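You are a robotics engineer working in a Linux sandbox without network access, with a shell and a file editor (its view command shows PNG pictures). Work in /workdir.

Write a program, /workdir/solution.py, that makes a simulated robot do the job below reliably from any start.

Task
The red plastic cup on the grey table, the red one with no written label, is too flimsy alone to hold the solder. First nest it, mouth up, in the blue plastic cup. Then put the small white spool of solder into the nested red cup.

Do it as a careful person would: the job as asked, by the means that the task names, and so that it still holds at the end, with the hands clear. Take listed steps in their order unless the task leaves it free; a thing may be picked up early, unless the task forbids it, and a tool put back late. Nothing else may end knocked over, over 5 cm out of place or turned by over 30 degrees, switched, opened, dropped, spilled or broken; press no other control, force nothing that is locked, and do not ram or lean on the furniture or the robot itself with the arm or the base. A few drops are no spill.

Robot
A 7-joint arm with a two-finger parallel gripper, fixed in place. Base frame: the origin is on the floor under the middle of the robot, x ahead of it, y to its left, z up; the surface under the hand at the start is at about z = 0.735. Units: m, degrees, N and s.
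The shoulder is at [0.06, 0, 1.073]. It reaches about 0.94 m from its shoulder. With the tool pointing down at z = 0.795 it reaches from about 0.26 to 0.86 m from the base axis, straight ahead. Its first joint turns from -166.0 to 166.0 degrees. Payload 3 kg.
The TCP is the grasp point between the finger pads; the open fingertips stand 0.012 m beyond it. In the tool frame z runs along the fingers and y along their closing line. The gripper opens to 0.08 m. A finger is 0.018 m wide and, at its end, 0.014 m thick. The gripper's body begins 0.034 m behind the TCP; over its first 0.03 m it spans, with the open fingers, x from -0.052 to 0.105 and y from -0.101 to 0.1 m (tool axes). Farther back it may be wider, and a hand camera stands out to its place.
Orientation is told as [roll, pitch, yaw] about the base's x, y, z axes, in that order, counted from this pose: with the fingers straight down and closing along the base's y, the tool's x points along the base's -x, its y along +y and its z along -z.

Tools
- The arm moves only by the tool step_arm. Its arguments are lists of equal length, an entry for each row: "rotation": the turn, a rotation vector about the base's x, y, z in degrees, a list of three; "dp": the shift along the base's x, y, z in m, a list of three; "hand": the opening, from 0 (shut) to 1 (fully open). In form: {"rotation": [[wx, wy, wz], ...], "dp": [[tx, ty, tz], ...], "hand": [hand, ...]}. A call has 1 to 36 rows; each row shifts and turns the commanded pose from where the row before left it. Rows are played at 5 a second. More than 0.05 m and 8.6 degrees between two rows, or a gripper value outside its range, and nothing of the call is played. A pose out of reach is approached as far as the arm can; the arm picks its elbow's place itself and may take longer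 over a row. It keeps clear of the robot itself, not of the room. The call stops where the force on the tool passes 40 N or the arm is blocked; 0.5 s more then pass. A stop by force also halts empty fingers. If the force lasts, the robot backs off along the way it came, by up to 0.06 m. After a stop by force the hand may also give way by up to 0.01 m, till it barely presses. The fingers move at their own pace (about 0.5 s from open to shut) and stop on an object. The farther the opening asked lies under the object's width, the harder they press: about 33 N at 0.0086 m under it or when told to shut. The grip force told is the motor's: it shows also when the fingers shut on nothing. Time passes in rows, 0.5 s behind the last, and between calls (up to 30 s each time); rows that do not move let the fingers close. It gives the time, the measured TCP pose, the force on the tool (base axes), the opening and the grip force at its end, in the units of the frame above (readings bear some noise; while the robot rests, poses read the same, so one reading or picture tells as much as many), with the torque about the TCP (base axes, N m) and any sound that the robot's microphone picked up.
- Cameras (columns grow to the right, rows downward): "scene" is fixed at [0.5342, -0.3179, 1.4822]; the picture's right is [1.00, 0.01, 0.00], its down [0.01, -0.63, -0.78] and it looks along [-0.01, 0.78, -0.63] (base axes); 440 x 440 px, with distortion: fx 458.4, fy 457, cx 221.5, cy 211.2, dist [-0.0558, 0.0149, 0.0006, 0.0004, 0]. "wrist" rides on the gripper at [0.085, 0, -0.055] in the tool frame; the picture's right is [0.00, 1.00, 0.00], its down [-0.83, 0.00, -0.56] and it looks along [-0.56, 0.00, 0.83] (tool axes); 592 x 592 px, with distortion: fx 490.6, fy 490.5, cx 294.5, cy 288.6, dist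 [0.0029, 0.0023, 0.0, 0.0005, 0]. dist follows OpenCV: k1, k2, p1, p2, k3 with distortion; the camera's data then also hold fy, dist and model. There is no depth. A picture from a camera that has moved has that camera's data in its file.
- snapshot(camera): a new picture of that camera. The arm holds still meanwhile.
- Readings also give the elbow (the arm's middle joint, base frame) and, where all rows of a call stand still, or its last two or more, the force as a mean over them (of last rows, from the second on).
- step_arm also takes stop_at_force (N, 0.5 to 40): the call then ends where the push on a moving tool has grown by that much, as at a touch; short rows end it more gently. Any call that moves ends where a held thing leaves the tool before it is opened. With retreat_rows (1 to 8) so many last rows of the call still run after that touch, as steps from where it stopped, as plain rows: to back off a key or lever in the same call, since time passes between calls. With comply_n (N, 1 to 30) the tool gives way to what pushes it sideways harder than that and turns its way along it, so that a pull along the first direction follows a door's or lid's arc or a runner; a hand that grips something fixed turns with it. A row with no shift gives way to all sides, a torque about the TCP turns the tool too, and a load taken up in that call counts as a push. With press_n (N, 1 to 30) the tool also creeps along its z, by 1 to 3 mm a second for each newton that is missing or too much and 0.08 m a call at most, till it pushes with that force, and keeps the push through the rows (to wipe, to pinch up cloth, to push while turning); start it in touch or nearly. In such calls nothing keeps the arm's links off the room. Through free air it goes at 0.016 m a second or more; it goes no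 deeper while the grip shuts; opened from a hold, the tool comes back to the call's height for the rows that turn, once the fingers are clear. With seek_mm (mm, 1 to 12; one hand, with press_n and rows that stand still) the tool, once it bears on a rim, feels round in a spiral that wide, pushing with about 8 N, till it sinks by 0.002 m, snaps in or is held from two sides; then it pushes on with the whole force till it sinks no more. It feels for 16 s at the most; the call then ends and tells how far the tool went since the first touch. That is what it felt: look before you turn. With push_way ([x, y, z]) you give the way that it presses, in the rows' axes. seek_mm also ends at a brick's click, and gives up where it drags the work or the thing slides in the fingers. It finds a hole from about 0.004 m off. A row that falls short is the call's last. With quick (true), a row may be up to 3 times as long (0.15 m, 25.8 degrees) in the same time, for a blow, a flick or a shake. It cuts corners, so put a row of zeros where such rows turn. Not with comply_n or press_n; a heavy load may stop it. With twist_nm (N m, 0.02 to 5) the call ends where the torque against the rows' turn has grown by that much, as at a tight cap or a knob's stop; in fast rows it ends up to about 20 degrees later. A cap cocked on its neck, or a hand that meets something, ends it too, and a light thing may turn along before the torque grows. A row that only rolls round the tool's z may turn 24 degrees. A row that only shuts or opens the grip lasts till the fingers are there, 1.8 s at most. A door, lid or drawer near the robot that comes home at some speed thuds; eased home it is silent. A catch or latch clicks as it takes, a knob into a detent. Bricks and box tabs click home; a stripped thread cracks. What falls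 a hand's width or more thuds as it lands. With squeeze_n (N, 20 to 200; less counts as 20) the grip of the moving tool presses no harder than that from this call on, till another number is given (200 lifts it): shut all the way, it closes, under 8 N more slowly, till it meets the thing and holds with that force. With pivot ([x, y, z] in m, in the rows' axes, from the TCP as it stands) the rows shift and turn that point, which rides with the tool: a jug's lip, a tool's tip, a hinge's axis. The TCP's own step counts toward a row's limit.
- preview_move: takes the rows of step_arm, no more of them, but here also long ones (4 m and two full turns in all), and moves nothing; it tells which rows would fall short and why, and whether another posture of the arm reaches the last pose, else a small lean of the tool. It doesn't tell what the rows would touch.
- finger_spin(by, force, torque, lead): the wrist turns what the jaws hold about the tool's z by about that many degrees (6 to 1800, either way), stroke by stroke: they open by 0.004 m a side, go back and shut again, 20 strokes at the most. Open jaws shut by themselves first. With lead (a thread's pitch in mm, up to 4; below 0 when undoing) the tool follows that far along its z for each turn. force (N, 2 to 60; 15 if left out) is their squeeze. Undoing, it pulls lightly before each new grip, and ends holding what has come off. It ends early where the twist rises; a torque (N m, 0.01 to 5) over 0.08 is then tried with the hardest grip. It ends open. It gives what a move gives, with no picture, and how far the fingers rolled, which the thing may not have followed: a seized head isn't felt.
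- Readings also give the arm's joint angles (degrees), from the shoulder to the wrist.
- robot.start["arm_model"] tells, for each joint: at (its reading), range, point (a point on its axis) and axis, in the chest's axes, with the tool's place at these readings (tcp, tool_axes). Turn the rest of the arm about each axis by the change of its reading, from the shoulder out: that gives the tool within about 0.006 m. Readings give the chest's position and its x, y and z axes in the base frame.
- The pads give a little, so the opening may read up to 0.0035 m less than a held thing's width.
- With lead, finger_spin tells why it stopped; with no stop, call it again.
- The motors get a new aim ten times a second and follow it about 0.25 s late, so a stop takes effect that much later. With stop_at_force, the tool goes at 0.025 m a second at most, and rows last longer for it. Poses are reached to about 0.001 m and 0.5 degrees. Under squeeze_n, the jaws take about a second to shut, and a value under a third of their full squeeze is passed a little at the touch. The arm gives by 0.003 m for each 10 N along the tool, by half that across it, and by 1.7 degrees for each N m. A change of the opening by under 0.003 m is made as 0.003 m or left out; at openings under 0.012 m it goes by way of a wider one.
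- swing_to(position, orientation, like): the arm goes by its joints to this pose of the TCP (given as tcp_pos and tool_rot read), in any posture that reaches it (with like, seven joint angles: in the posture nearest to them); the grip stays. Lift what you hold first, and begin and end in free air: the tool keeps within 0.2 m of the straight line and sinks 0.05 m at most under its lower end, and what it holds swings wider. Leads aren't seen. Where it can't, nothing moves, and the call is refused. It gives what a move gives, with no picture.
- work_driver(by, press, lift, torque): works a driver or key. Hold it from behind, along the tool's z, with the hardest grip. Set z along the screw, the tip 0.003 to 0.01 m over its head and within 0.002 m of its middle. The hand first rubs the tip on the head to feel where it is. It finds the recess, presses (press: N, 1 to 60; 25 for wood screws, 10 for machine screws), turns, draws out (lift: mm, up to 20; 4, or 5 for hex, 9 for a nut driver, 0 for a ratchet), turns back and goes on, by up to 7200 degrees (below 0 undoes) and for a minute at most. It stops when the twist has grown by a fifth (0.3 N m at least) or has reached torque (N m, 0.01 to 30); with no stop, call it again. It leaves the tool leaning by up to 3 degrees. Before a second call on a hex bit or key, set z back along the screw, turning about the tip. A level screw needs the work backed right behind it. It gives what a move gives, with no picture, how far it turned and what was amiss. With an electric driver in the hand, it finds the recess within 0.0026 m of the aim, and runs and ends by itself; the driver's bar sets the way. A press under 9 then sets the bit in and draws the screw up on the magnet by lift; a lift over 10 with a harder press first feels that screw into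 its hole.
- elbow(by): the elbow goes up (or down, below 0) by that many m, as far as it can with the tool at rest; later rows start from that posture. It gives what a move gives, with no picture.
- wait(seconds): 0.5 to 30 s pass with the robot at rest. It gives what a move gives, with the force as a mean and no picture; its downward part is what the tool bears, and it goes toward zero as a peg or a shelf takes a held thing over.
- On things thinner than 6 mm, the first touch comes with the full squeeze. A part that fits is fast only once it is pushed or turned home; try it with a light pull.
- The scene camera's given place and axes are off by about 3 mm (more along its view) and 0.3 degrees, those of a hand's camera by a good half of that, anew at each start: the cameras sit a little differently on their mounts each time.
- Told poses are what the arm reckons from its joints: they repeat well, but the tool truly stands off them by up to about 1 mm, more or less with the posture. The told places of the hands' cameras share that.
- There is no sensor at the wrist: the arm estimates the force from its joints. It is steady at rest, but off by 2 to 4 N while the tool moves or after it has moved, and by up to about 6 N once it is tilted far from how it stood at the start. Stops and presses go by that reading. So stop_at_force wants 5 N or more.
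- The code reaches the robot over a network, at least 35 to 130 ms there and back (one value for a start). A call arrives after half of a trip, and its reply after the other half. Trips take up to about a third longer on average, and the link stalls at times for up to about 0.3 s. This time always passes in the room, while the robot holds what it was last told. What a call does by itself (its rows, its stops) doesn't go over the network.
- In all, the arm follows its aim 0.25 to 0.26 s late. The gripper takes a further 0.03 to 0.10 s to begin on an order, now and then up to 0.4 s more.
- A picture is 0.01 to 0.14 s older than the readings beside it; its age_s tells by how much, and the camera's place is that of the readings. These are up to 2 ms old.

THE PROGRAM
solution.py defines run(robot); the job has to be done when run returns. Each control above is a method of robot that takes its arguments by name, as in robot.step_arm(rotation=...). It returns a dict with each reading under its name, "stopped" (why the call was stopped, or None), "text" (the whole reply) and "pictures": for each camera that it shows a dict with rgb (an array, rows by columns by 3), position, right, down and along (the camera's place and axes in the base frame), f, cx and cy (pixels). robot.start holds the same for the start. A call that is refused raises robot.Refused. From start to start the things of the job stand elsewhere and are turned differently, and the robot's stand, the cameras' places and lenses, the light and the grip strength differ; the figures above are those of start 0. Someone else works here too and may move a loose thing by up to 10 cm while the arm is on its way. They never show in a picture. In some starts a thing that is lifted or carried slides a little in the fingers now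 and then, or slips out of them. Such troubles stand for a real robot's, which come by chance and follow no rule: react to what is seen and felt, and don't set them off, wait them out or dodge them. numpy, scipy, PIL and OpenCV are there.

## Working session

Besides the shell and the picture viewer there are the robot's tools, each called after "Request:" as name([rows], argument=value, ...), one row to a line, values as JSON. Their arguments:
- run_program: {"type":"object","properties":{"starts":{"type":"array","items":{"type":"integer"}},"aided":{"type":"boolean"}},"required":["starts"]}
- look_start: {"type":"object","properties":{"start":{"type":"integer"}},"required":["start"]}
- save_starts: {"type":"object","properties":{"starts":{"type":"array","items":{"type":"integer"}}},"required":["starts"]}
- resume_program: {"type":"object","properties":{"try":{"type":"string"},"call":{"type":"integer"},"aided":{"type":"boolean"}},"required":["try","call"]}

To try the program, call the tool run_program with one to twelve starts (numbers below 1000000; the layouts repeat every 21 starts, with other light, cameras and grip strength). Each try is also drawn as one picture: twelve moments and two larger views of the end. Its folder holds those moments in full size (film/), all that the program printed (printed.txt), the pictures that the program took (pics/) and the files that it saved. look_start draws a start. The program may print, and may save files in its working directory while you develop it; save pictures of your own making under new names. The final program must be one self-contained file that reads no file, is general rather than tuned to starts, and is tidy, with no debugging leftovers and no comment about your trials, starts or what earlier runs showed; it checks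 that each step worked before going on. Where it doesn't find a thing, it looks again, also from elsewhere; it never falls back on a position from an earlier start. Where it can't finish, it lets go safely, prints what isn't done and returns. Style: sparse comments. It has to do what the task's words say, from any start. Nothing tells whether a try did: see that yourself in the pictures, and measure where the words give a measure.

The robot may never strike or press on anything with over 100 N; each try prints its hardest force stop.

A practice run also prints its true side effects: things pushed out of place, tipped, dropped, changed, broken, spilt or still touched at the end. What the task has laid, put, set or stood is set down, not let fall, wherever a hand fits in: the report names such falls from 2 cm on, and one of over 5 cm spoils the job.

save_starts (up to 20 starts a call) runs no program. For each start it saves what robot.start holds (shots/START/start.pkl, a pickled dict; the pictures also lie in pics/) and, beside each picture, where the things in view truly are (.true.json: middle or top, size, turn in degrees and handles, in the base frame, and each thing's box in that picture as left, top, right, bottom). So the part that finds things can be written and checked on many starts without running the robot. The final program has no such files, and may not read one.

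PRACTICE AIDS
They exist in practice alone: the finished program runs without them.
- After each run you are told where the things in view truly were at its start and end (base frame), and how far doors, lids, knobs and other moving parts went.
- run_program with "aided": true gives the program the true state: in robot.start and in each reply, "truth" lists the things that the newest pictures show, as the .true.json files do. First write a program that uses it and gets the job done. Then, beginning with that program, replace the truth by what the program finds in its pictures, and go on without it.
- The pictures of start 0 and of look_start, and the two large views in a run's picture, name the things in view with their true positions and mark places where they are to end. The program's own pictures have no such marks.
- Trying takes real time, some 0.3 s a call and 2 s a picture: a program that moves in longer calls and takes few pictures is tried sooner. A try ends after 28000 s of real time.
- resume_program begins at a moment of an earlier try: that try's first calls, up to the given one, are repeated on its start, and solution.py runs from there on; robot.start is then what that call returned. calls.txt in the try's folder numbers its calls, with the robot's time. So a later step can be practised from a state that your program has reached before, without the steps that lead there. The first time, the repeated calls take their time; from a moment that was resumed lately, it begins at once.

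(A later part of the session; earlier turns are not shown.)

View /workdir/pics/ov_scene0.png

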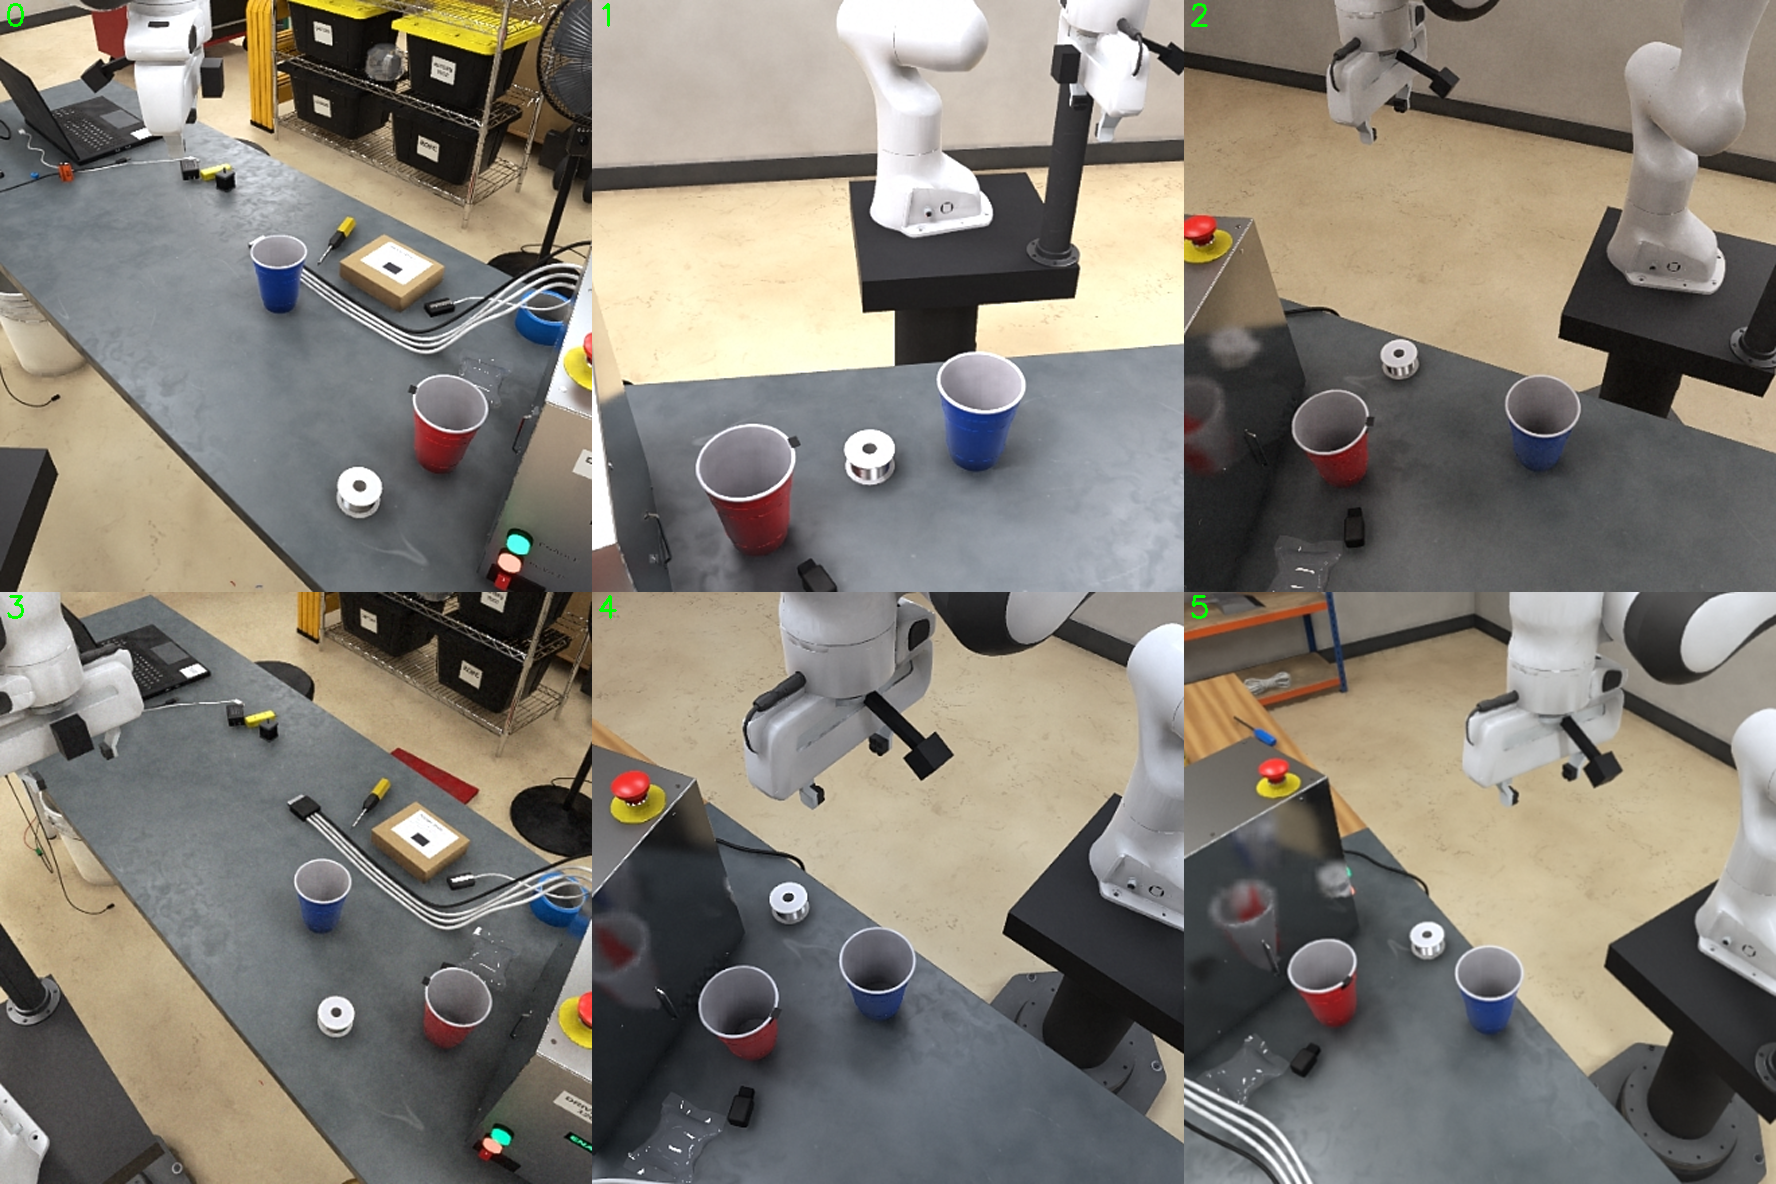

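View /workdir/pics/ov_scene1.png

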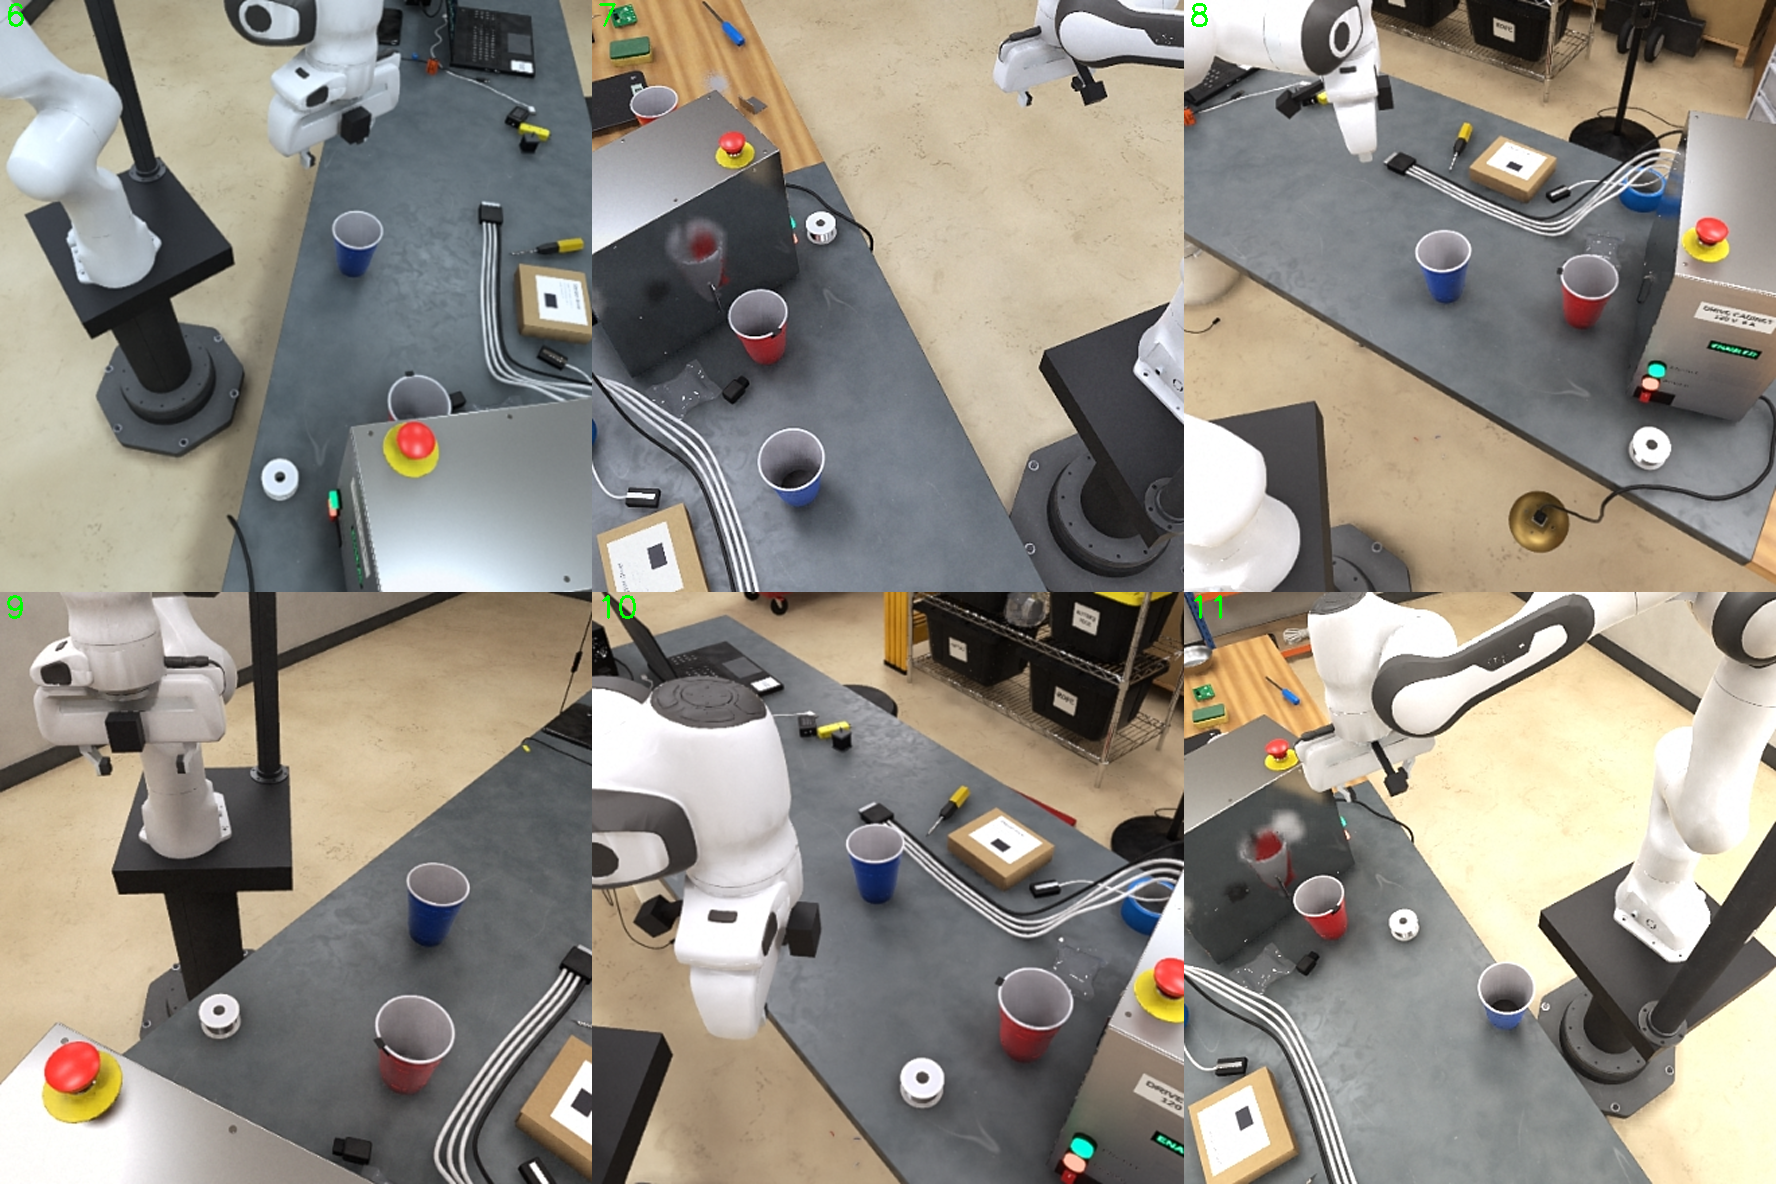

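View /workdir/pics/ov_scene2.png

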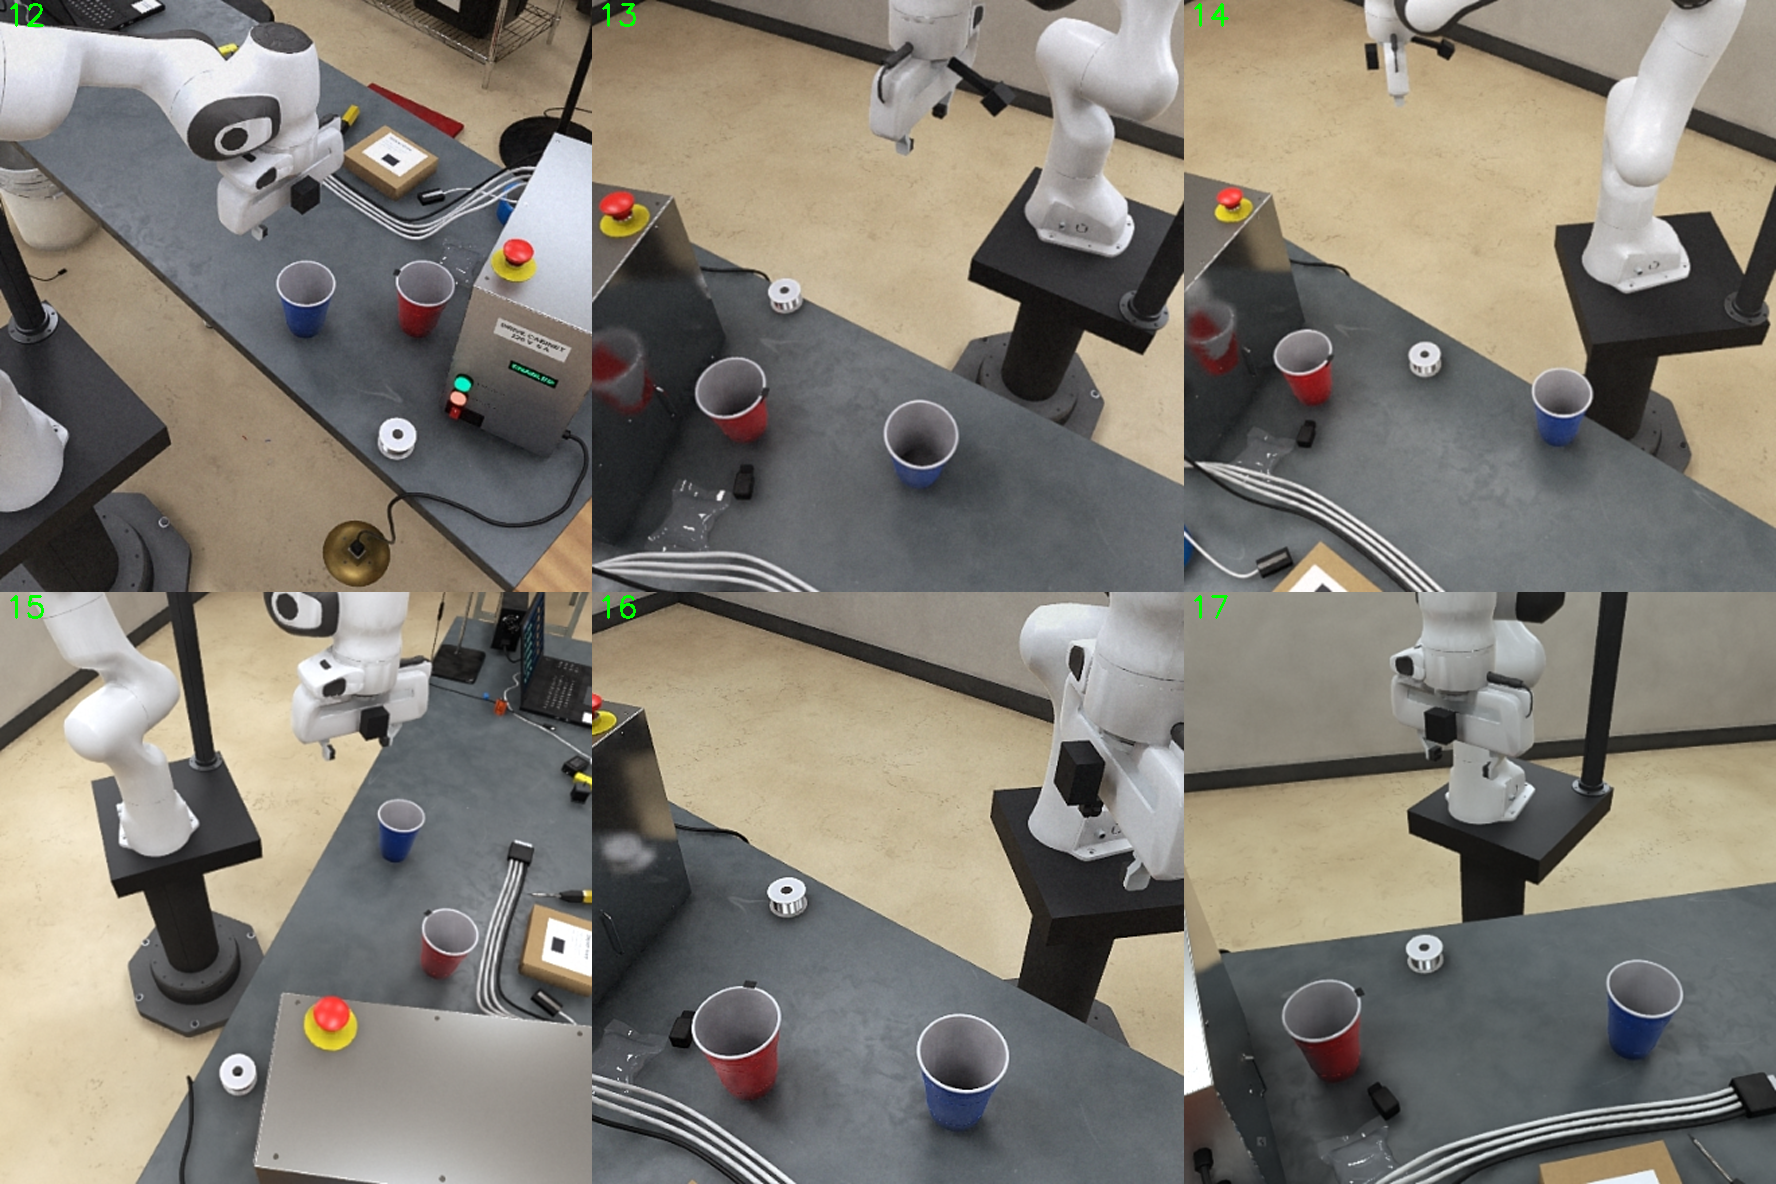

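View /workdir/pics/ov_wrist0.png

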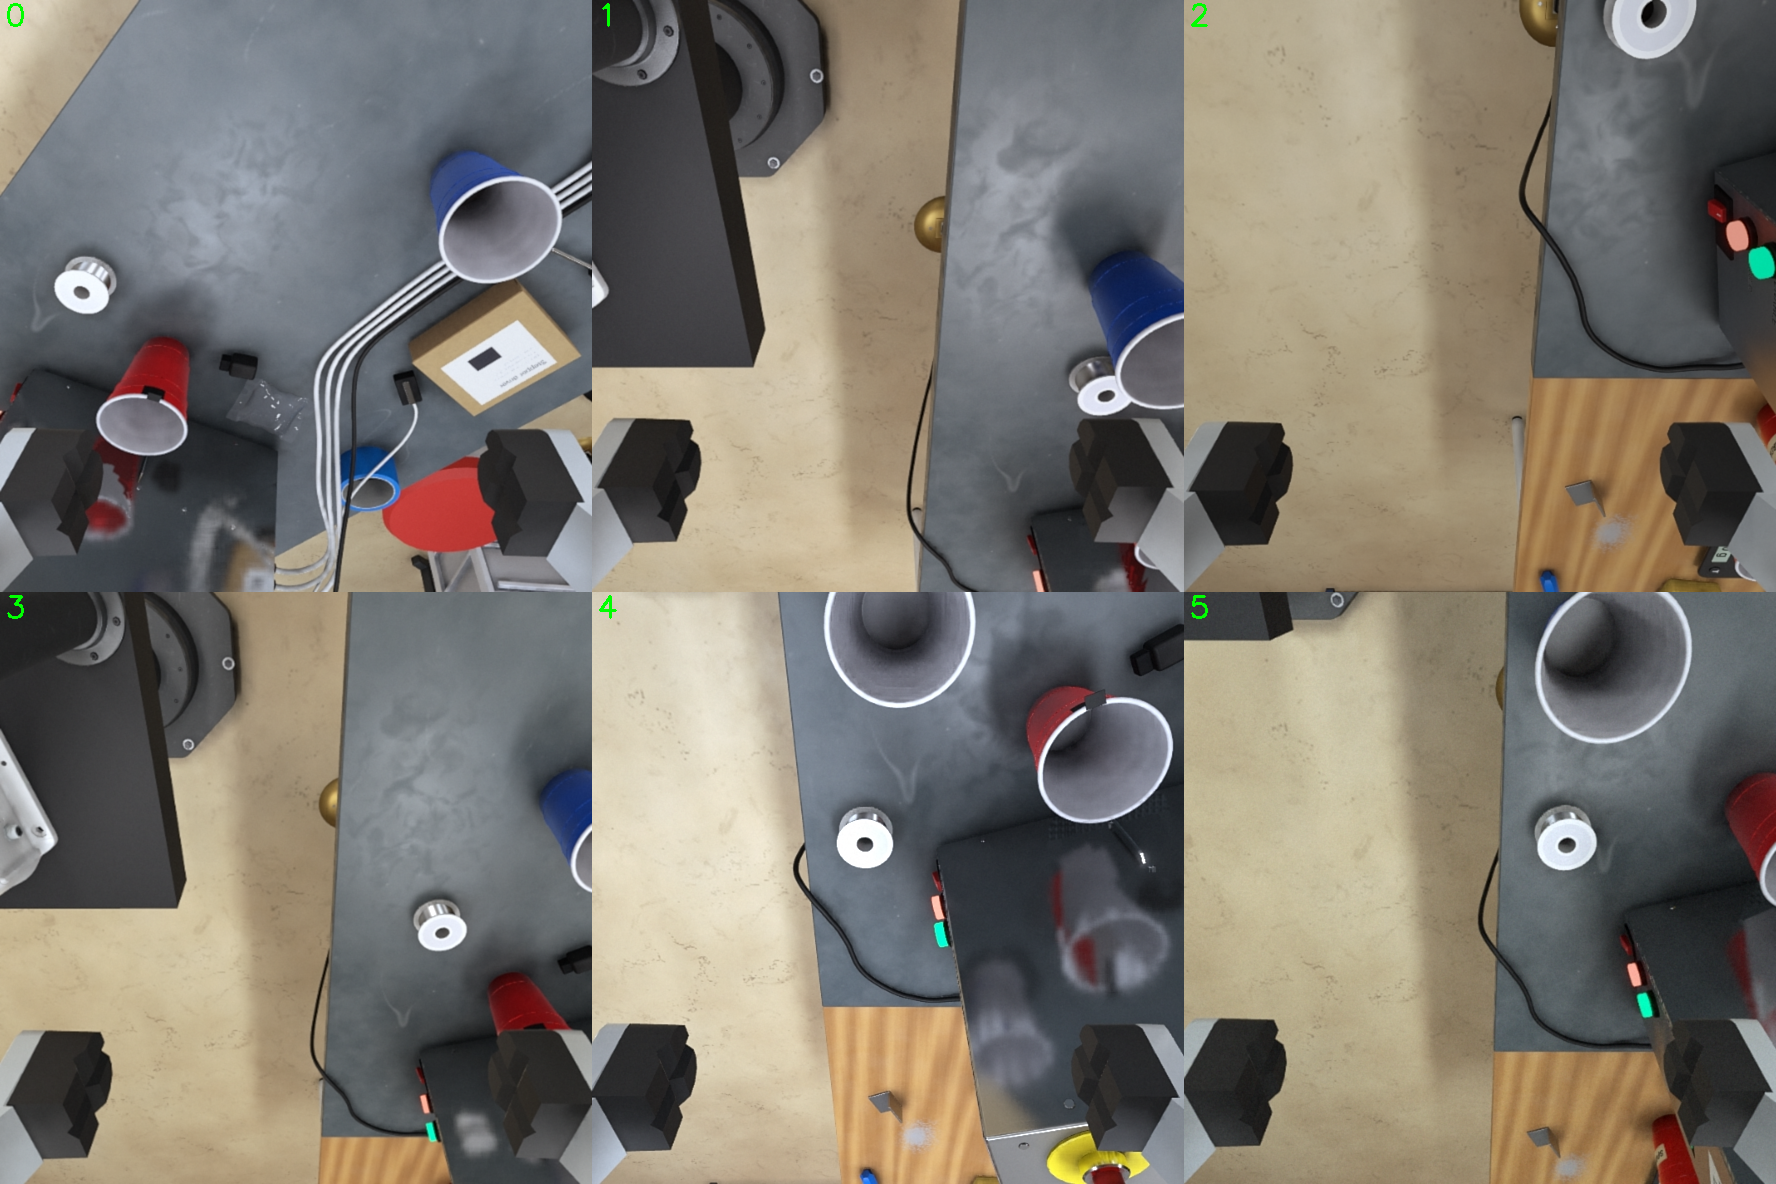

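```bash
mkdir -p /workdir/dev; cd /workdir; cat > dev/base.py <<'E'
import numpy as np, pickle
from scipy.spatial.transform import Rotation as Rot
R0=np.diag([-1.,1,-1])
def rpy2R(r): return Rot.from_euler('xyz',r,degrees=True).as_matrix()@R0
class A:
    def __init__(s,robot):
        s.r=robot; s.last=robot.start; s.hand=min(1,robot.start['width']/.08); s.n=0; s.truth={}
        s.note(robot.start)
    def note(s,o):
        s.last=o
        for t in o.get('truth',[]) or []:
            if isinstance(t,dict): s.truth[t['name']]=t
    @property
    def p(s): return np.array(s.last['tcp_pos'])
    @property
    def R(s): return rpy2R(s.last['tool_rot'])
    def show(s,tag):
        o=s.last; print(tag,o['time_s'],o['tcp_pos'],o['tool_rot'],'F',o['force'],'T',o['wrist_torque'],'w',o['width'],o['grip_force'],o['joint angles'],o['stopped'],list(o.get('pictures',{})), o.get('sound'))
    def move(s,p=None,R=None,hand=None,step=.04,tag='move',**k):
        p=s.p if p is None else np.array(p,float); R=s.R if R is None else R
        if hand is not None: s.hand=hand
        d=p-s.p; w=Rot.from_matrix(R@s.R.T).as_rotvec(degrees=True)
        n=int(max(1,np.ceil(np.linalg.norm(d)/step),np.ceil(np.linalg.norm(w)/8)))
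        for i in range(0,n,36):
            m=min(36,n-i)
            s.note(s.r.step_arm(rotation=[list(w/n)]*m,dp=[list(d/n)]*m,hand=[s.hand]*m,**k))
            if s.last['stopped']: break
        s.show(tag)
    def grip(s,h,n=3,**k):
        s.hand=h; s.note(s.r.step_arm(rotation=[[0,0,0]]*n,dp=[[0,0,0]]*n,hand=[h]*n,**k)); s.show('grip')
    def snap(s,cam='wrist'):
        o=s.r.snapshot(camera=cam); 
        for t in o.get('truth',[]) or []:
            if isinstance(t,dict): s.truth[t['name']]=t
        pickle.dump(dict(o=o,last={k:v for k,v in s.last.items() if k!='pictures'}),open(f'snap{s.n:02d}.pkl','wb')); s.n+=1
        print('snap',s.n-1,cam,[(t['name'][:5],t['centre'],t.get('tilt')) for t in s.truth.values() if t['name'][:4] in('tape','blue','sold')])
        return o
E
cat dev/base.py > solution.py; cat >> solution.py <<'E'
def run(robot):
    a=A(robot)
    print(robot.start['truth'])
    red=np.array(a.truth['taped plastic cup']['centre']); blue=np.array(a.truth['blue plastic cup']['centre']); sp=np.array(a.truth['solder spool']['centre'])
    a.move([sp[0]-.08,sp[1],1.1],rpy2R([0,0,0]))
    print(a.last['text'], a.last.keys())
    a.move([sp[0]-.08,sp[1],.80]); o=a.snap(); print(o['text'], o.keys())
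    a.move([sp[0],sp[1],.80]); a.snap(); a.snap('scene')
    a.move([sp[0],sp[1],1.0])
    a.move([red[0]-.1,red[1],.95]); a.snap()
    a.move([red[0],red[1],.95]); a.snap()
    g=red[:2]+[0,-.045]
    a.move([*g,.90],hand=.5); a.snap()
    a.move([*g,.850],step=.02); a.snap()
    a.grip(0,6,squeeze_n=20); a.snap(); a.snap('scene')
    a.move([*g,.99],step=.02); a.snap(); a.snap('scene')
    g=blue[:2]+[0,-.045]
    a.move([*g,.99],step=.02); a.snap(); a.snap('scene')
    a.move([*g,.90],step=.02); a.snap();
    a.move([*g,.85],step=.005,stop_at_force=6); a.snap(); a.snap('scene')
    a.grip(.3); a.snap()
    a.move([*g,.95]); a.snap()
    a.move([sp[0],sp[1],.95],hand=1)
    a.move([sp[0],sp[1],.768],step=.03); a.snap()
    a.grip(0,6,squeeze_n=20); a.snap()
    a.move([sp[0],sp[1],.93],step=.03); a.snap(); 
    a.move([blue[0],blue[1],.93],step=.03); a.snap(); a.snap('scene')
    a.move([blue[0],blue[1],.83],step=.005,stop_at_force=6); a.snap(); a.snap('scene')
    a.grip(a.last['width']/.08+.08); print(a.last['text']); a.snap()
    a.move([blue[0],blue[1],.95],step=.02); a.snap(); a.snap('scene')
E
```

```text
(no output)
```

Request:
run_program(starts=[16], aided=true)

```text
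start 16: the program ran to its end; ended at 50 s after 51 calls; force stops 0; side effects: cup tipped; cup was pushed out of place; picture: runs/003_start16/film.png
truly, at the start (base frame, m): taped plastic cup middle [0.613, 0.423, 0.795], turned 53.0 degrees; blue plastic cup middle [0.375, 0.499, 0.795], turned -69.0 degrees; solder spool middle [0.559, 0.123, 0.75], turned 150.0 degrees
truly, at the end (base frame, m): taped plastic cup middle [0.349, 0.335, 0.795], turned 26.0 degrees; solder spool middle [0.379, 0.412, 0.75], turned -147.0 degrees; motor cable middle [0.681, 0.52, 0.785]; motor cable middle [0.687, 0.528, 0.791]; motor cable middle [0.694, 0.535, 0.798]; motor cable middle [0.704, 0.541, 0.813]; carton lid middle [0.655, 0.652, 0.77], turned to -0.0 degrees (shut 0.0, open 150.0); small carton middle [0.665, 0.662, 0.753], turned -45.0 degrees; inlet connector middle [0.698, 0.347, 0.747], turned -15.0 degrees; screwdriver middle [0.56, 0.768, 0.747], turned -115.0 degrees; limit switch middle [0.744, 0.571, 0.743], turned -70.0 degrees
truly, parts that move: emergency stop button slides from 0 (shut) to 8 (open) mm: 0 at the start, 0 to 0 on the way, 0 at the end; carton lid turns from 0 (shut) to 150 (open) degrees: -0 at the start, -0 to -0 on the way, -0 at the end; enable button slides from 0 (shut) to 4 (open) mm: -0 at the start, -0 to -0 on the way, -0 at the end
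0), ('blue ', [0.308, 0.579, 0.774], 81), ('solde', [0.559, 0.123, 0.75], 0)]
move 39.9 [0.5591, 0.1235, 0.9304] [0.0, -0.1, 0.1] F [-1.2, 0.8, -5.1] T [-0.13, -0.22, -0.04] w 0.0575 18.2 [48.6, 7.4, -34.7, 133.8, 6.5, 40.1, 9.2] None [] None
snap 20 wrist [('taped', [0.366, 0.45, 0.795], 0), ('blue ', [0.308, 0.579, 0.774], 81), ('solde', [0.559, 0.123, 0.914], 0)]
move 43.5 [0.3741, 0.4981, 0.9301] [-0.1, -0.1, 0.0] F [0.4, 0.6, -2.5] T [-0.02, -0.21, -0.06] w 0.0575 18.5 [73.0, 17.7, -15.7, 118.0, 6.5, 45.1, 53.4] None [] None
snap 21 wrist [('taped', [0.366, 0.45, 0.795], 0), ('blue ', [0.308, 0.579, 0.774], 81), ('solde', [0.374, 0.498, 0.913], 0)]
snap 22 scene [('taped', [0.366, 0.45, 0.795], 0), ('blue ', [0.308, 0.579, 0.774], 81), ('solde', [0.374, 0.498, 0.913], 0)]
move 46.6 [0.3747, 0.4984, 0.8866] [0.0, -0.1, 0.0] F [-0.6, -0.7, -1.2] T [0.11, -0.08, 0.04] w 0.0575 17.9 [71.7, 22.3, -14.2, 118.6, 8.1, 40.0, 52.2] stopped in row 11: the force on the tool changed by as much as was asked; the commanded pose now lies on the row's line, as far along as the tool got [] None
snap 23 wrist [('taped', [0.367, 0.449, 0.795], 0), ('blue ', [0.308, 0.579, 0.774], 81), ('solde', [0.374, 0.499, 0.87], 0)]
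snap 24 scene [('taped', [0.367, 0.449, 0.795], 0), ('blue ', [0.308, 0.579, 0.774], 81), ('solde', [0.374, 0.499, 0.87], 0)]
grip 48.3 [0.3737, 0.499, 0.8872] [0.0, -0.1, 0.1] F [0.1, -0.2, -0.4] T [0.13, -0.15, -0.06] w 0.0636 0.2 [71.8, 22.1, -14.2, 118.7, 8.1, 39.9, 52.3] None [] None
time_s: 48.3
tcp_pos: [0.3737, 0.499, 0.8872]
tool_rot: [0.0, -0.1, 0.1]
force: [0.1, -0.2, -0.4]
mean force: [-0.1, -0.2, -0.27]
wrist_torque: [0.13, -0.15, -0.06]
width: 0.0636
grip_force: 0.2
joint angles: [71.8, 22.1, -14.2, 118.7, 8.1, 39.9, 52.3]
elbow: [0.14, 0.1769, 1.3362]
joints allow a turn about the tool's z of: [100.0, -300.0]
chest position: [0.0002, -0.0, 1.073]
chest axes: [[1.0, 0.0, 0.0], [0.0, 1.0, 0.0], [0.0, 0.0, 1.0]]
snap 25 wrist [('taped', [0.367, 0.45, 0.796], 1), ('blue ', [0.308, 0.579, 0.774], 81), ('solde', [0.374, 0.501, 0.87], 1)]
move 49.9 [0.375, 0.4987, 0.95] [0.0, -0.2, 0.1] F [-1.0, 2.3, -1.2] T [-0.26, -0.2, -0.2] w 0.0636 0.1 [72.1, 15.8, -14.9, 117.3, 5.3, 47.5, 54.1] None [] None
snap 26 wrist [('taped', [0.349, 0.335, 0.795], 0), ('blue ', [0.156, 0.682, 0.774], 81), ('solde', [0.379, 0.412, 0.75], 180)]
snap 27 scene [('taped', [0.349, 0.335, 0.795], 0), ('blue ', [0.14, 0.694, 0.774], 81), ('solde', [0.379, 0.412, 0.75], 180)]
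```

```bash
cd /workdir/runs/003_start16; ls . pics film; cut -c1-260 printed.txt | head -70
```

```text
.:
calls.txt
film
film.png
pics
printed.txt
snap00.pkl
snap01.pkl
snap02.pkl
snap03.pkl
snap04.pkl
snap05.pkl
snap06.pkl
snap07.pkl
snap08.pkl
snap09.pkl
snap10.pkl
snap11.pkl
snap12.pkl
snap13.pkl
snap14.pkl
snap15.pkl
snap16.pkl
snap17.pkl
snap18.pkl
snap19.pkl
snap20.pkl
snap21.pkl
snap22.pkl
snap23.pkl
snap24.pkl
snap25.pkl
snap26.pkl
snap27.pkl
solution.py

film:
00_0s.png
01_5s.png
02_12s.png
03_17s.png
04_18s.png
05_19s.png
06_27s.png
07_33s.png
08_40s.png
09_44s.png
10_50s.png
11_50s.png

pics:
000_scene.json
000_scene.png
000_wrist.json
000_wrist.png
004_wrist.json
004_wrist.png
006_wrist.json
006_wrist.png
007_scene.json
007_scene.png
010_wrist.json
010_wrist.png
013_wrist.json
013_wrist.png
015_wrist.json
015_wrist.png
017_wrist.json
017_wrist.png
020_wrist.json
020_wrist.png
021_scene.json
021_scene.png
023_wrist.json
023_wrist.png
024_scene.json
024_scene.png
026_wrist.json
026_wrist.png
027_scene.json
027_scene.png
029_wrist.json
029_wrist.png
031_wrist.json
031_wrist.png
032_scene.json
032_scene.png
034_wrist.json
034_wrist.png
036_wrist.json
036_wrist.png
040_wrist.json
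040_wrist.png
042_wrist.json
042_wrist.png
045_wrist.json
045_wrist.png
047_wrist.json
047_wrist.png
048_scene.json
048_scene.png
050_wrist.json
050_wrist.png
051_scene.json
051_scene.png
053_wrist.json
053_wrist.png
055_wrist.json
055_wrist.png
056_scene.json
056_scene.png
[{'name': 'taped plastic cup', 'centre': [0.613, 0.423, 0.795], 'size': [0.104, 0.097, 0.12], 'yaw': 53.0, 'tilt': 0, 'foot_top_z': [0.735, 0.855]}, {'name': 'blue plastic cup', 'centre': [0.375, 0.499, 0.795], 'size': [0.099, 0.097, 0.12], 'yaw': -69.0, 'tilt
move 2.8 [0.4791, 0.1227, 1.0996] [0.2, 0.1, 0.1] F [-0.7, 1.7, -1.4] T [-0.24, 0.03, -0.09] w 0.0799 0.0 [47.2, -23.3, -28.1, 135.7, -11.6, 65.6, 25.9] None [] None
time_s: 2.8
tcp_pos: [0.4791, 0.1227, 1.0996]
tool_rot: [0.2, 0.1, 0.1]
force: [-0.7, 1.7, -1.4]
wrist_torque: [-0.24, 0.03, -0.09]
width: 0.0799
grip_force: 0.0
joint angles: [47.2, -23.3, -28.1, 135.7, -11.6, 65.6, 25.9]
elbow: [0.0492, -0.069, 1.392]
joints allow a turn about the tool's z of: [100.0, -270.0]
chest position: [0.0002, -0.0, 1.073]
chest axes: [[1.0, 0.0, 0.0], [0.0, 1.0, 0.0], [0.0, 0.0, 1.0]] dict_keys(['stopped', 'text', 'time_s', 'tcp_pos', 'tool_rot', 'force', 'wrist_torque', 'width', 'grip_force', 'joint angles', 'elbow', "joints allow a turn about the tool's z of", 'chest position
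move 5.0 [0.4798, 0.1232, 0.8007] [0.1, 0.0, 0.0] F [0.0, 0.7, 0.2] T [-0.01, -0.09, 0.03] w 0.0799 0.0 [44.6, 17.8, -23.7, 147.5, 24.2, 17.6, -1.2] None [] None
snap 0 wrist [('taped', [0.613, 0.423, 0.795], 0), ('blue ', [0.375, 0.499, 0.795], 0), ('solde', [0.559, 0.123, 0.75], 0)]
taken dict_keys(['stopped', 'text', 'taken', 'truth', 'pictures'])
move 6.2 [0.5587, 0.1228, 0.8002] [-0.1, 0.2, 0.0] F [-2.5, 1.0, 1.3] T [-0.2, -0.31, 0.01] w 0.0799 0.1 [39.4, 25.9, -22.8, 132.8, 23.6, 25.1, -2.9] None [] None
snap 1 wrist [('taped', [0.613, 0.423, 0.795], 0), ('blue ', [0.375, 0.499, 0.795], 0), ('solde', [0.559, 0.123, 0.75], 0)]
snap 2 scene [('taped', [0.613, 0.423, 0.795], 0), ('blue ', [0.375, 0.499, 0.795], 0), ('solde', [0.559, 0.123, 0.75], 0)]
move 8.2 [0.5579, 0.1227, 1.0001] [0.0, -0.1, 0.0] F [-0.8, 1.1, -0.7] T [0.02, -0.2, -0.07] w 0.0799 0.0 [46.2, -1.1, -32.3, 130.9, -0.8, 49.9, 14.4] None [] None
move 10.6 [0.5133, 0.4235, 0.9496] [-0.1, 0.0, 0.0] F [1.4, -0.6, 0.4] T [0.12, -0.02, -0.11] w 0.0799 0.0 [61.4, 21.2, -19.7, 110.0, 9.0, 50.3, 37.1] None [] None
snap 3 wrist [('taped', [0.613, 0.423, 0.795], 0), ('blue ', [0.375, 0.499, 0.795], 0), ('solde', [0.559, 0.123, 0.75], 0)]
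move 12.0 [0.6132, 0.4227, 0.9499] [0.0, 0.2, 0.1] F [-0.3, 2.8, -0.1] T [-0.34, -0.14, -0.08] w 0.0799 0.1 [53.9, 34.5, -20.4, 89.4, 13.5, 58.6, 29.6] None [] None
snap 4 wrist [('taped', [0.613, 0.423, 0.795], 0), ('blue ', [0.375, 0.499, 0.795], 0), ('solde', [0.559, 0.123, 0.75], 0)]
move 13.1 [0.6135, 0.3781, 0.8999] [0.1, 0.0, 0.0] F [0.7, 1.3, 0.1] T [-0.05, -0.01, 0.04] w 0.0401 0.1 [51.7, 34.0, -20.0, 98.4, 14.6, 50.1, 25.5] None [] None
snap 5 wrist [('taped', [0.613, 0.423, 0.795], 0), ('blue ', [0.375, 0.499, 0.795], 0), ('solde', [0.559, 0.123, 0.75], 0)]
move 14.7 [0.6129, 0.3777, 0.8497] [0.0, 0.1, 0.0] F [0.1, 2.1, 0.2] T [-0.03, -0.11, 0.07] w 0.0401 0.0 [50.5, 38.6, -18.2, 98.8, 16.0, 45.2, 24.7] None [] None
snap 6 wrist [('taped', [0.613, 0.423, 0.795], 0), ('blue ', [0.375, 0.499, 0.795], 0), ('solde', [0.559, 0.123, 0.75], 0)]
grip 17.5 [0.6129, 0.3782, 0.8514] [0.3, 0.0, 0.0] F [-0.4, 1.8, 2.3] T [0.16, -0.05, -0.03] w 0.0143 16.2 [50.4, 38.4, -18.1, 98.8, 16.1, 45.3, 24.5] None [] None
snap 7 wrist [('taped', [0.613, 0.423, 0.796], 1), ('blue ', [0.375, 0.499, 0.795], 0), ('solde', [0.559, 0.123, 0.75], 0)]
snap 8 scene [('taped', [0.613, 0.423, 0.796], 1), ('blue ', [0.375, 0.499, 0.795], 0), ('solde', [0.559, 0.123, 0.75], 0)]
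move 18.8 [0.6128, 0.3771, 0.89] [0.1, 0.0, -0.1] F [-0.6, 1.3, -2.4] T [0.03, -0.06, -0.06] w 0.0054 17.4 [51.1, 34.5, -19.1, 98.9, 14.3, 48.9, 25.7] stopped in row 3: the held thing left the tool; the commanded pose is now the measured one [] None
snap 9 wrist [('taped', [0.608, 0.398, 0.823], 21), ('blue ', [0.375, 0.499, 0.795], 0), ('solde', [0.559, 0.123, 0.75], 0)]
snap 10 scene [('taped', [0.608, 0.397, 0.823], 21), ('blue ', [0.375, 0.499, 0.795], 0), ('solde', [0.559, 0.123, 0.75], 0)]
move 22.5 [0.3748, 0.4537, 0.9887] [0.1, 0.0, 0.0] F [-0.5, 0.2, -1.3] T [0.02, -0.21, -0.02] w 0.0054 17.5 [69.6, 6.4, -14.6, 123.6, 2.1, 50.1, 53.8] None [] None
snap 11 wrist [('taped', [0.37, 0.474, 0.923], 21), ('blue ', [0.34, 0.519, 0.799], 10), ('solde', [0.559, 0.123, 0.75], 0)]
snap 12 scene [('taped', [0.37, 0.474, 0.923], 21), ('blue ', [0.34, 0.519, 0.799], 10), ('solde', [0.559, 0.123, 0.75], 0)]
move 24.4 [0.3752, 0.4543, 0.9009] [0.1, 0.0, -0.1] F [-0.2, 1.1, -1.1] T [-0.09, -0.11, -0.04] w 0.0054 17.6 [70.9, 15.5, -15.7, 126.5, 6.8, 38.6, 50.6] None [] None
snap 13 wrist [('taped', [0.371, 0.475, 0.834], 21), ('blue ', [0.305, 0.585, 0.778], 76), ('solde', [0.559, 0.123, 0.75], 0)]
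move 27.0 [0.3747, 0.4541, 0.8695] [0.1, 0.0, -0.1] F [-0.6, 1.8, 1.0] T [-0.27, -0.19, -0.02] w 0.0054 17.1 [70.0, 19.2, -14.4, 126.9, 8.3, 34.7, 49.5] stopped in row 9: the force on the tool changed by as much as was asked; the commanded pose now lies on the
snap 14 wrist [('taped', [0.37, 0.474, 0.802], 21), ('blue ', [0.308, 0.579, 0.774], 81), ('solde', [0.559, 0.123, 0.75], 0)]
snap 15 scene [('taped', [0.37, 0.474, 0.802], 21), ('blue ', [0.308, 0.579, 0.774], 81), ('solde', [0.559, 0.123, 0.75], 0)]
grip 28.7 [0.3747, 0.4541, 0.8695] [0.1, 0.0, -0.1] F [-0.7, 2.1, -0.6] T [-0.26, -0.18, -0.01] w 0.0235 0.0 [70.0, 19.2, -14.4, 126.9, 8.3, 34.7, 49.5] None [] None
snap 16 wrist [('taped', [0.366, 0.47, 0.802], 18), ('blue ', [0.308, 0.579, 0.774], 81), ('solde', [0.559, 0.123, 0.75], 0)]
move 30.1 [0.3747, 0.4544, 0.9491] [0.1, -0.1, -0.1] F [-0.4, 0.7, -3.6] T [-0.05, -0.13, -0.1] w 0.0235 0.0 [70.6, 10.1, -15.5, 125.4, 3.8, 44.8, 52.7] None [] None
snap 17 wrist [('taped', [0.366, 0.45, 0.795], 0), ('blue ', [0.308, 0.579, 0.774], 81), ('solde', [0.559, 0.123, 0.75], 0)]
move 32.9 [0.5592, 0.1233, 0.9505] [0.1, 0.0, 0.1] F [0.0, 0.8, -0.4] T [-0.07, 0.07, -0.02] w 0.0796 0.0 [44.8, 4.6, -30.9, 133.1, 3.6, 42.9, 11.1] None [] None
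move 34.9 [0.5593, 0.1229, 0.7672] [0.0, -0.1, 0.0] F [-0.4, 2.0, -1.3] T [-0.23, -0.1, -0.06] w 0.0796 0.2 [37.0, 30.9, -19.5, 131.3, 27.7, 21.5, -6.0] None [] None
snap 18 wrist [('taped', [0.366, 0.45, 0.795], 0), ('blue ', [0.308, 0.579, 0.774], 81), ('solde', [0.559, 0.123, 0.75], 0)]
grip 37.7 [0.5591, 0.1232, 0.7673] [0.0, -0.1, 0.1] F [0.0, 2.6, -1.5] T [-0.24, -0.08, -0.07] w 0.0575 18.2 [37.0, 30.8, -19.5, 131.4, 27.7, 21.4, -6.0] None [] None
snap 19 wrist [('taped', [0.366, 0.45, 0.795], 0), ('blue ', [0.308, 0.579, 0.774], 81), ('solde', [0.559, 0.123, 0.75], 0)]
move 39.9 [0.5591, 0.1235, 0.9304] [0.0, -0.1, 0.1] F [-1.2, 0.8, -5.1] T [-0.13, -0.22, -0.04] w 0.0575 18.2 [48.6, 7.4, -34.7, 133.8, 6.5, 40.1, 9.2] None [] None
snap 20 wrist [('taped', [0.366, 0.45, 0.795], 0), ('blue ', [0.308, 0.579, 0.774], 81), ('solde', [0.559, 0.123, 0.914], 0)]
move 43.5 [0.3741, 0.4981, 0.9301] [-0.1, -0.1, 0.0] F [0.4, 0.6, -2.5] T [-0.02, -0.21, -0.06] w 0.0575 18.5 [73.0, 17.7, -15.7, 118.0, 6.5, 45.1, 53.4] None [] None
snap 21 wrist [('taped', [0.366, 0.45, 0.795], 0), ('blue ', [0.308, 0.579, 0.774], 81), ('solde', [0.374, 0.498, 0.913], 0)]
snap 22 scene [('taped', [0.366, 0.45, 0.795], 0), ('blue ', [0.308, 0.579, 0.774], 81), ('solde', [0.374, 0.498, 0.913], 0)]
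move 46.6 [0.3747, 0.4984, 0.8866] [0.0, -0.1, 0.0] F [-0.6, -0.7, -1.2] T [0.11, -0.08, 0.04] w 0.0575 17.9 [71.7, 22.3, -14.2, 118.6, 8.1, 40.0, 52.2] stopped in row 11: the force on the tool changed by as much as was asked; the commanded pose now lies on th
snap 23 wrist [('taped', [0.367, 0.449, 0.795], 0), ('blue ', [0.308, 0.579, 0.774], 81), ('solde', [0.374, 0.499, 0.87], 0)]
snap 24 scene [('taped', [0.367, 0.449, 0.795], 0), ('blue ', [0.308, 0.579, 0.774], 81), ('solde', [0.374, 0.499, 0.87], 0)]
grip 48.3 [0.3737, 0.499, 0.8872] [0.0, -0.1, 0.1] F [0.1, -0.2, -0.4] T [0.13, -0.15, -0.06] w 0.0636 0.2 [71.8, 22.1, -14.2, 118.7, 8.1, 39.9, 52.3] None [] None
time_s: 48.3
tcp_pos: [0.3737, 0.499, 0.8872]
tool_rot: [0.0, -0.1, 0.1]
force: [0.1, -0.2, -0.4]
mean force: [-0.1, -0.2, -0.27]
wrist_torque: [0.13, -0.15, -0.06]
width: 0.0636
grip_force: 0.2
joint angles: [71.8, 22.1, -14.2, 118.7, 8.1, 39.9, 52.3]
```

View /workdir/runs/003_start16/film.png

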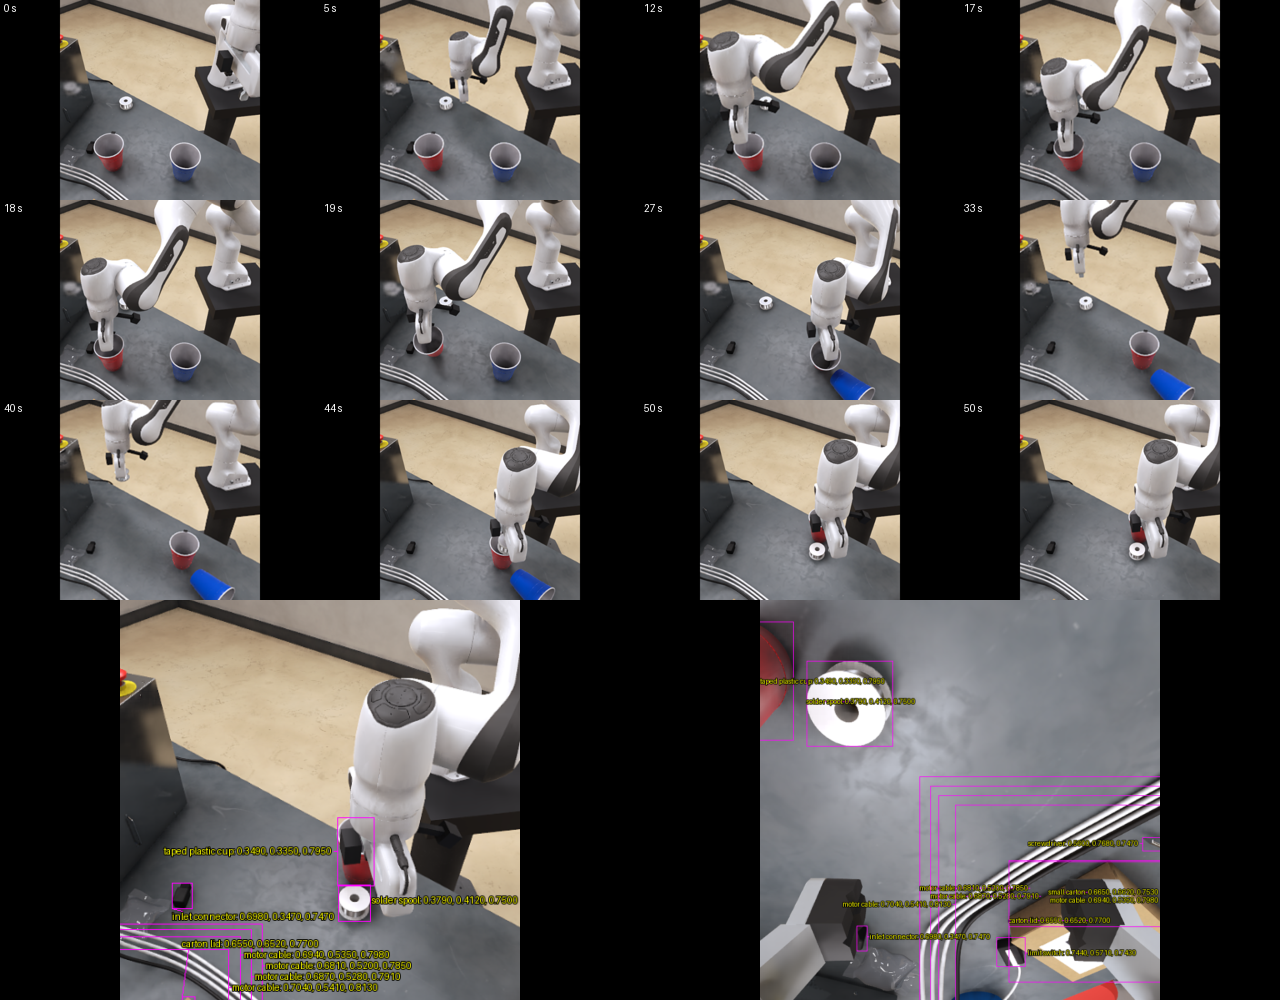

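```bash
cd /workdir; cat > dev/mont.py <<'E'
import sys,cv2,numpy as np
out=sys.argv[1]; cols=int(sys.argv[2]); sz=int(sys.argv[3]); fs=sys.argv[4:]
ims=[]
for f in fs:
    im=cv2.resize(cv2.imread(f),(sz,sz),interpolation=cv2.INTER_AREA if sz<440 else cv2.INTER_CUBIC); cv2.putText(im,f.split('/')[-1][:-4],(5,18),0,.55,(0,255,0),2); ims.append(im)
while len(ims)%cols: ims.append(np.zeros_like(ims[0]))
cv2.imwrite(out,np.vstack([np.hstack(ims[i:i+cols]) for i in range(0,len(ims),cols)]))
E
cd runs/003_start16/pics; python3 /workdir/dev/mont.py /workdir/pics/m.png 3 592 004_wrist.png 010_wrist.png 013_wrist.png 017_wrist.png 020_wrist.png 023_wrist.png 024_scene.png 042_wrist.png 047_wrist.png
```

```text
(no output)
```

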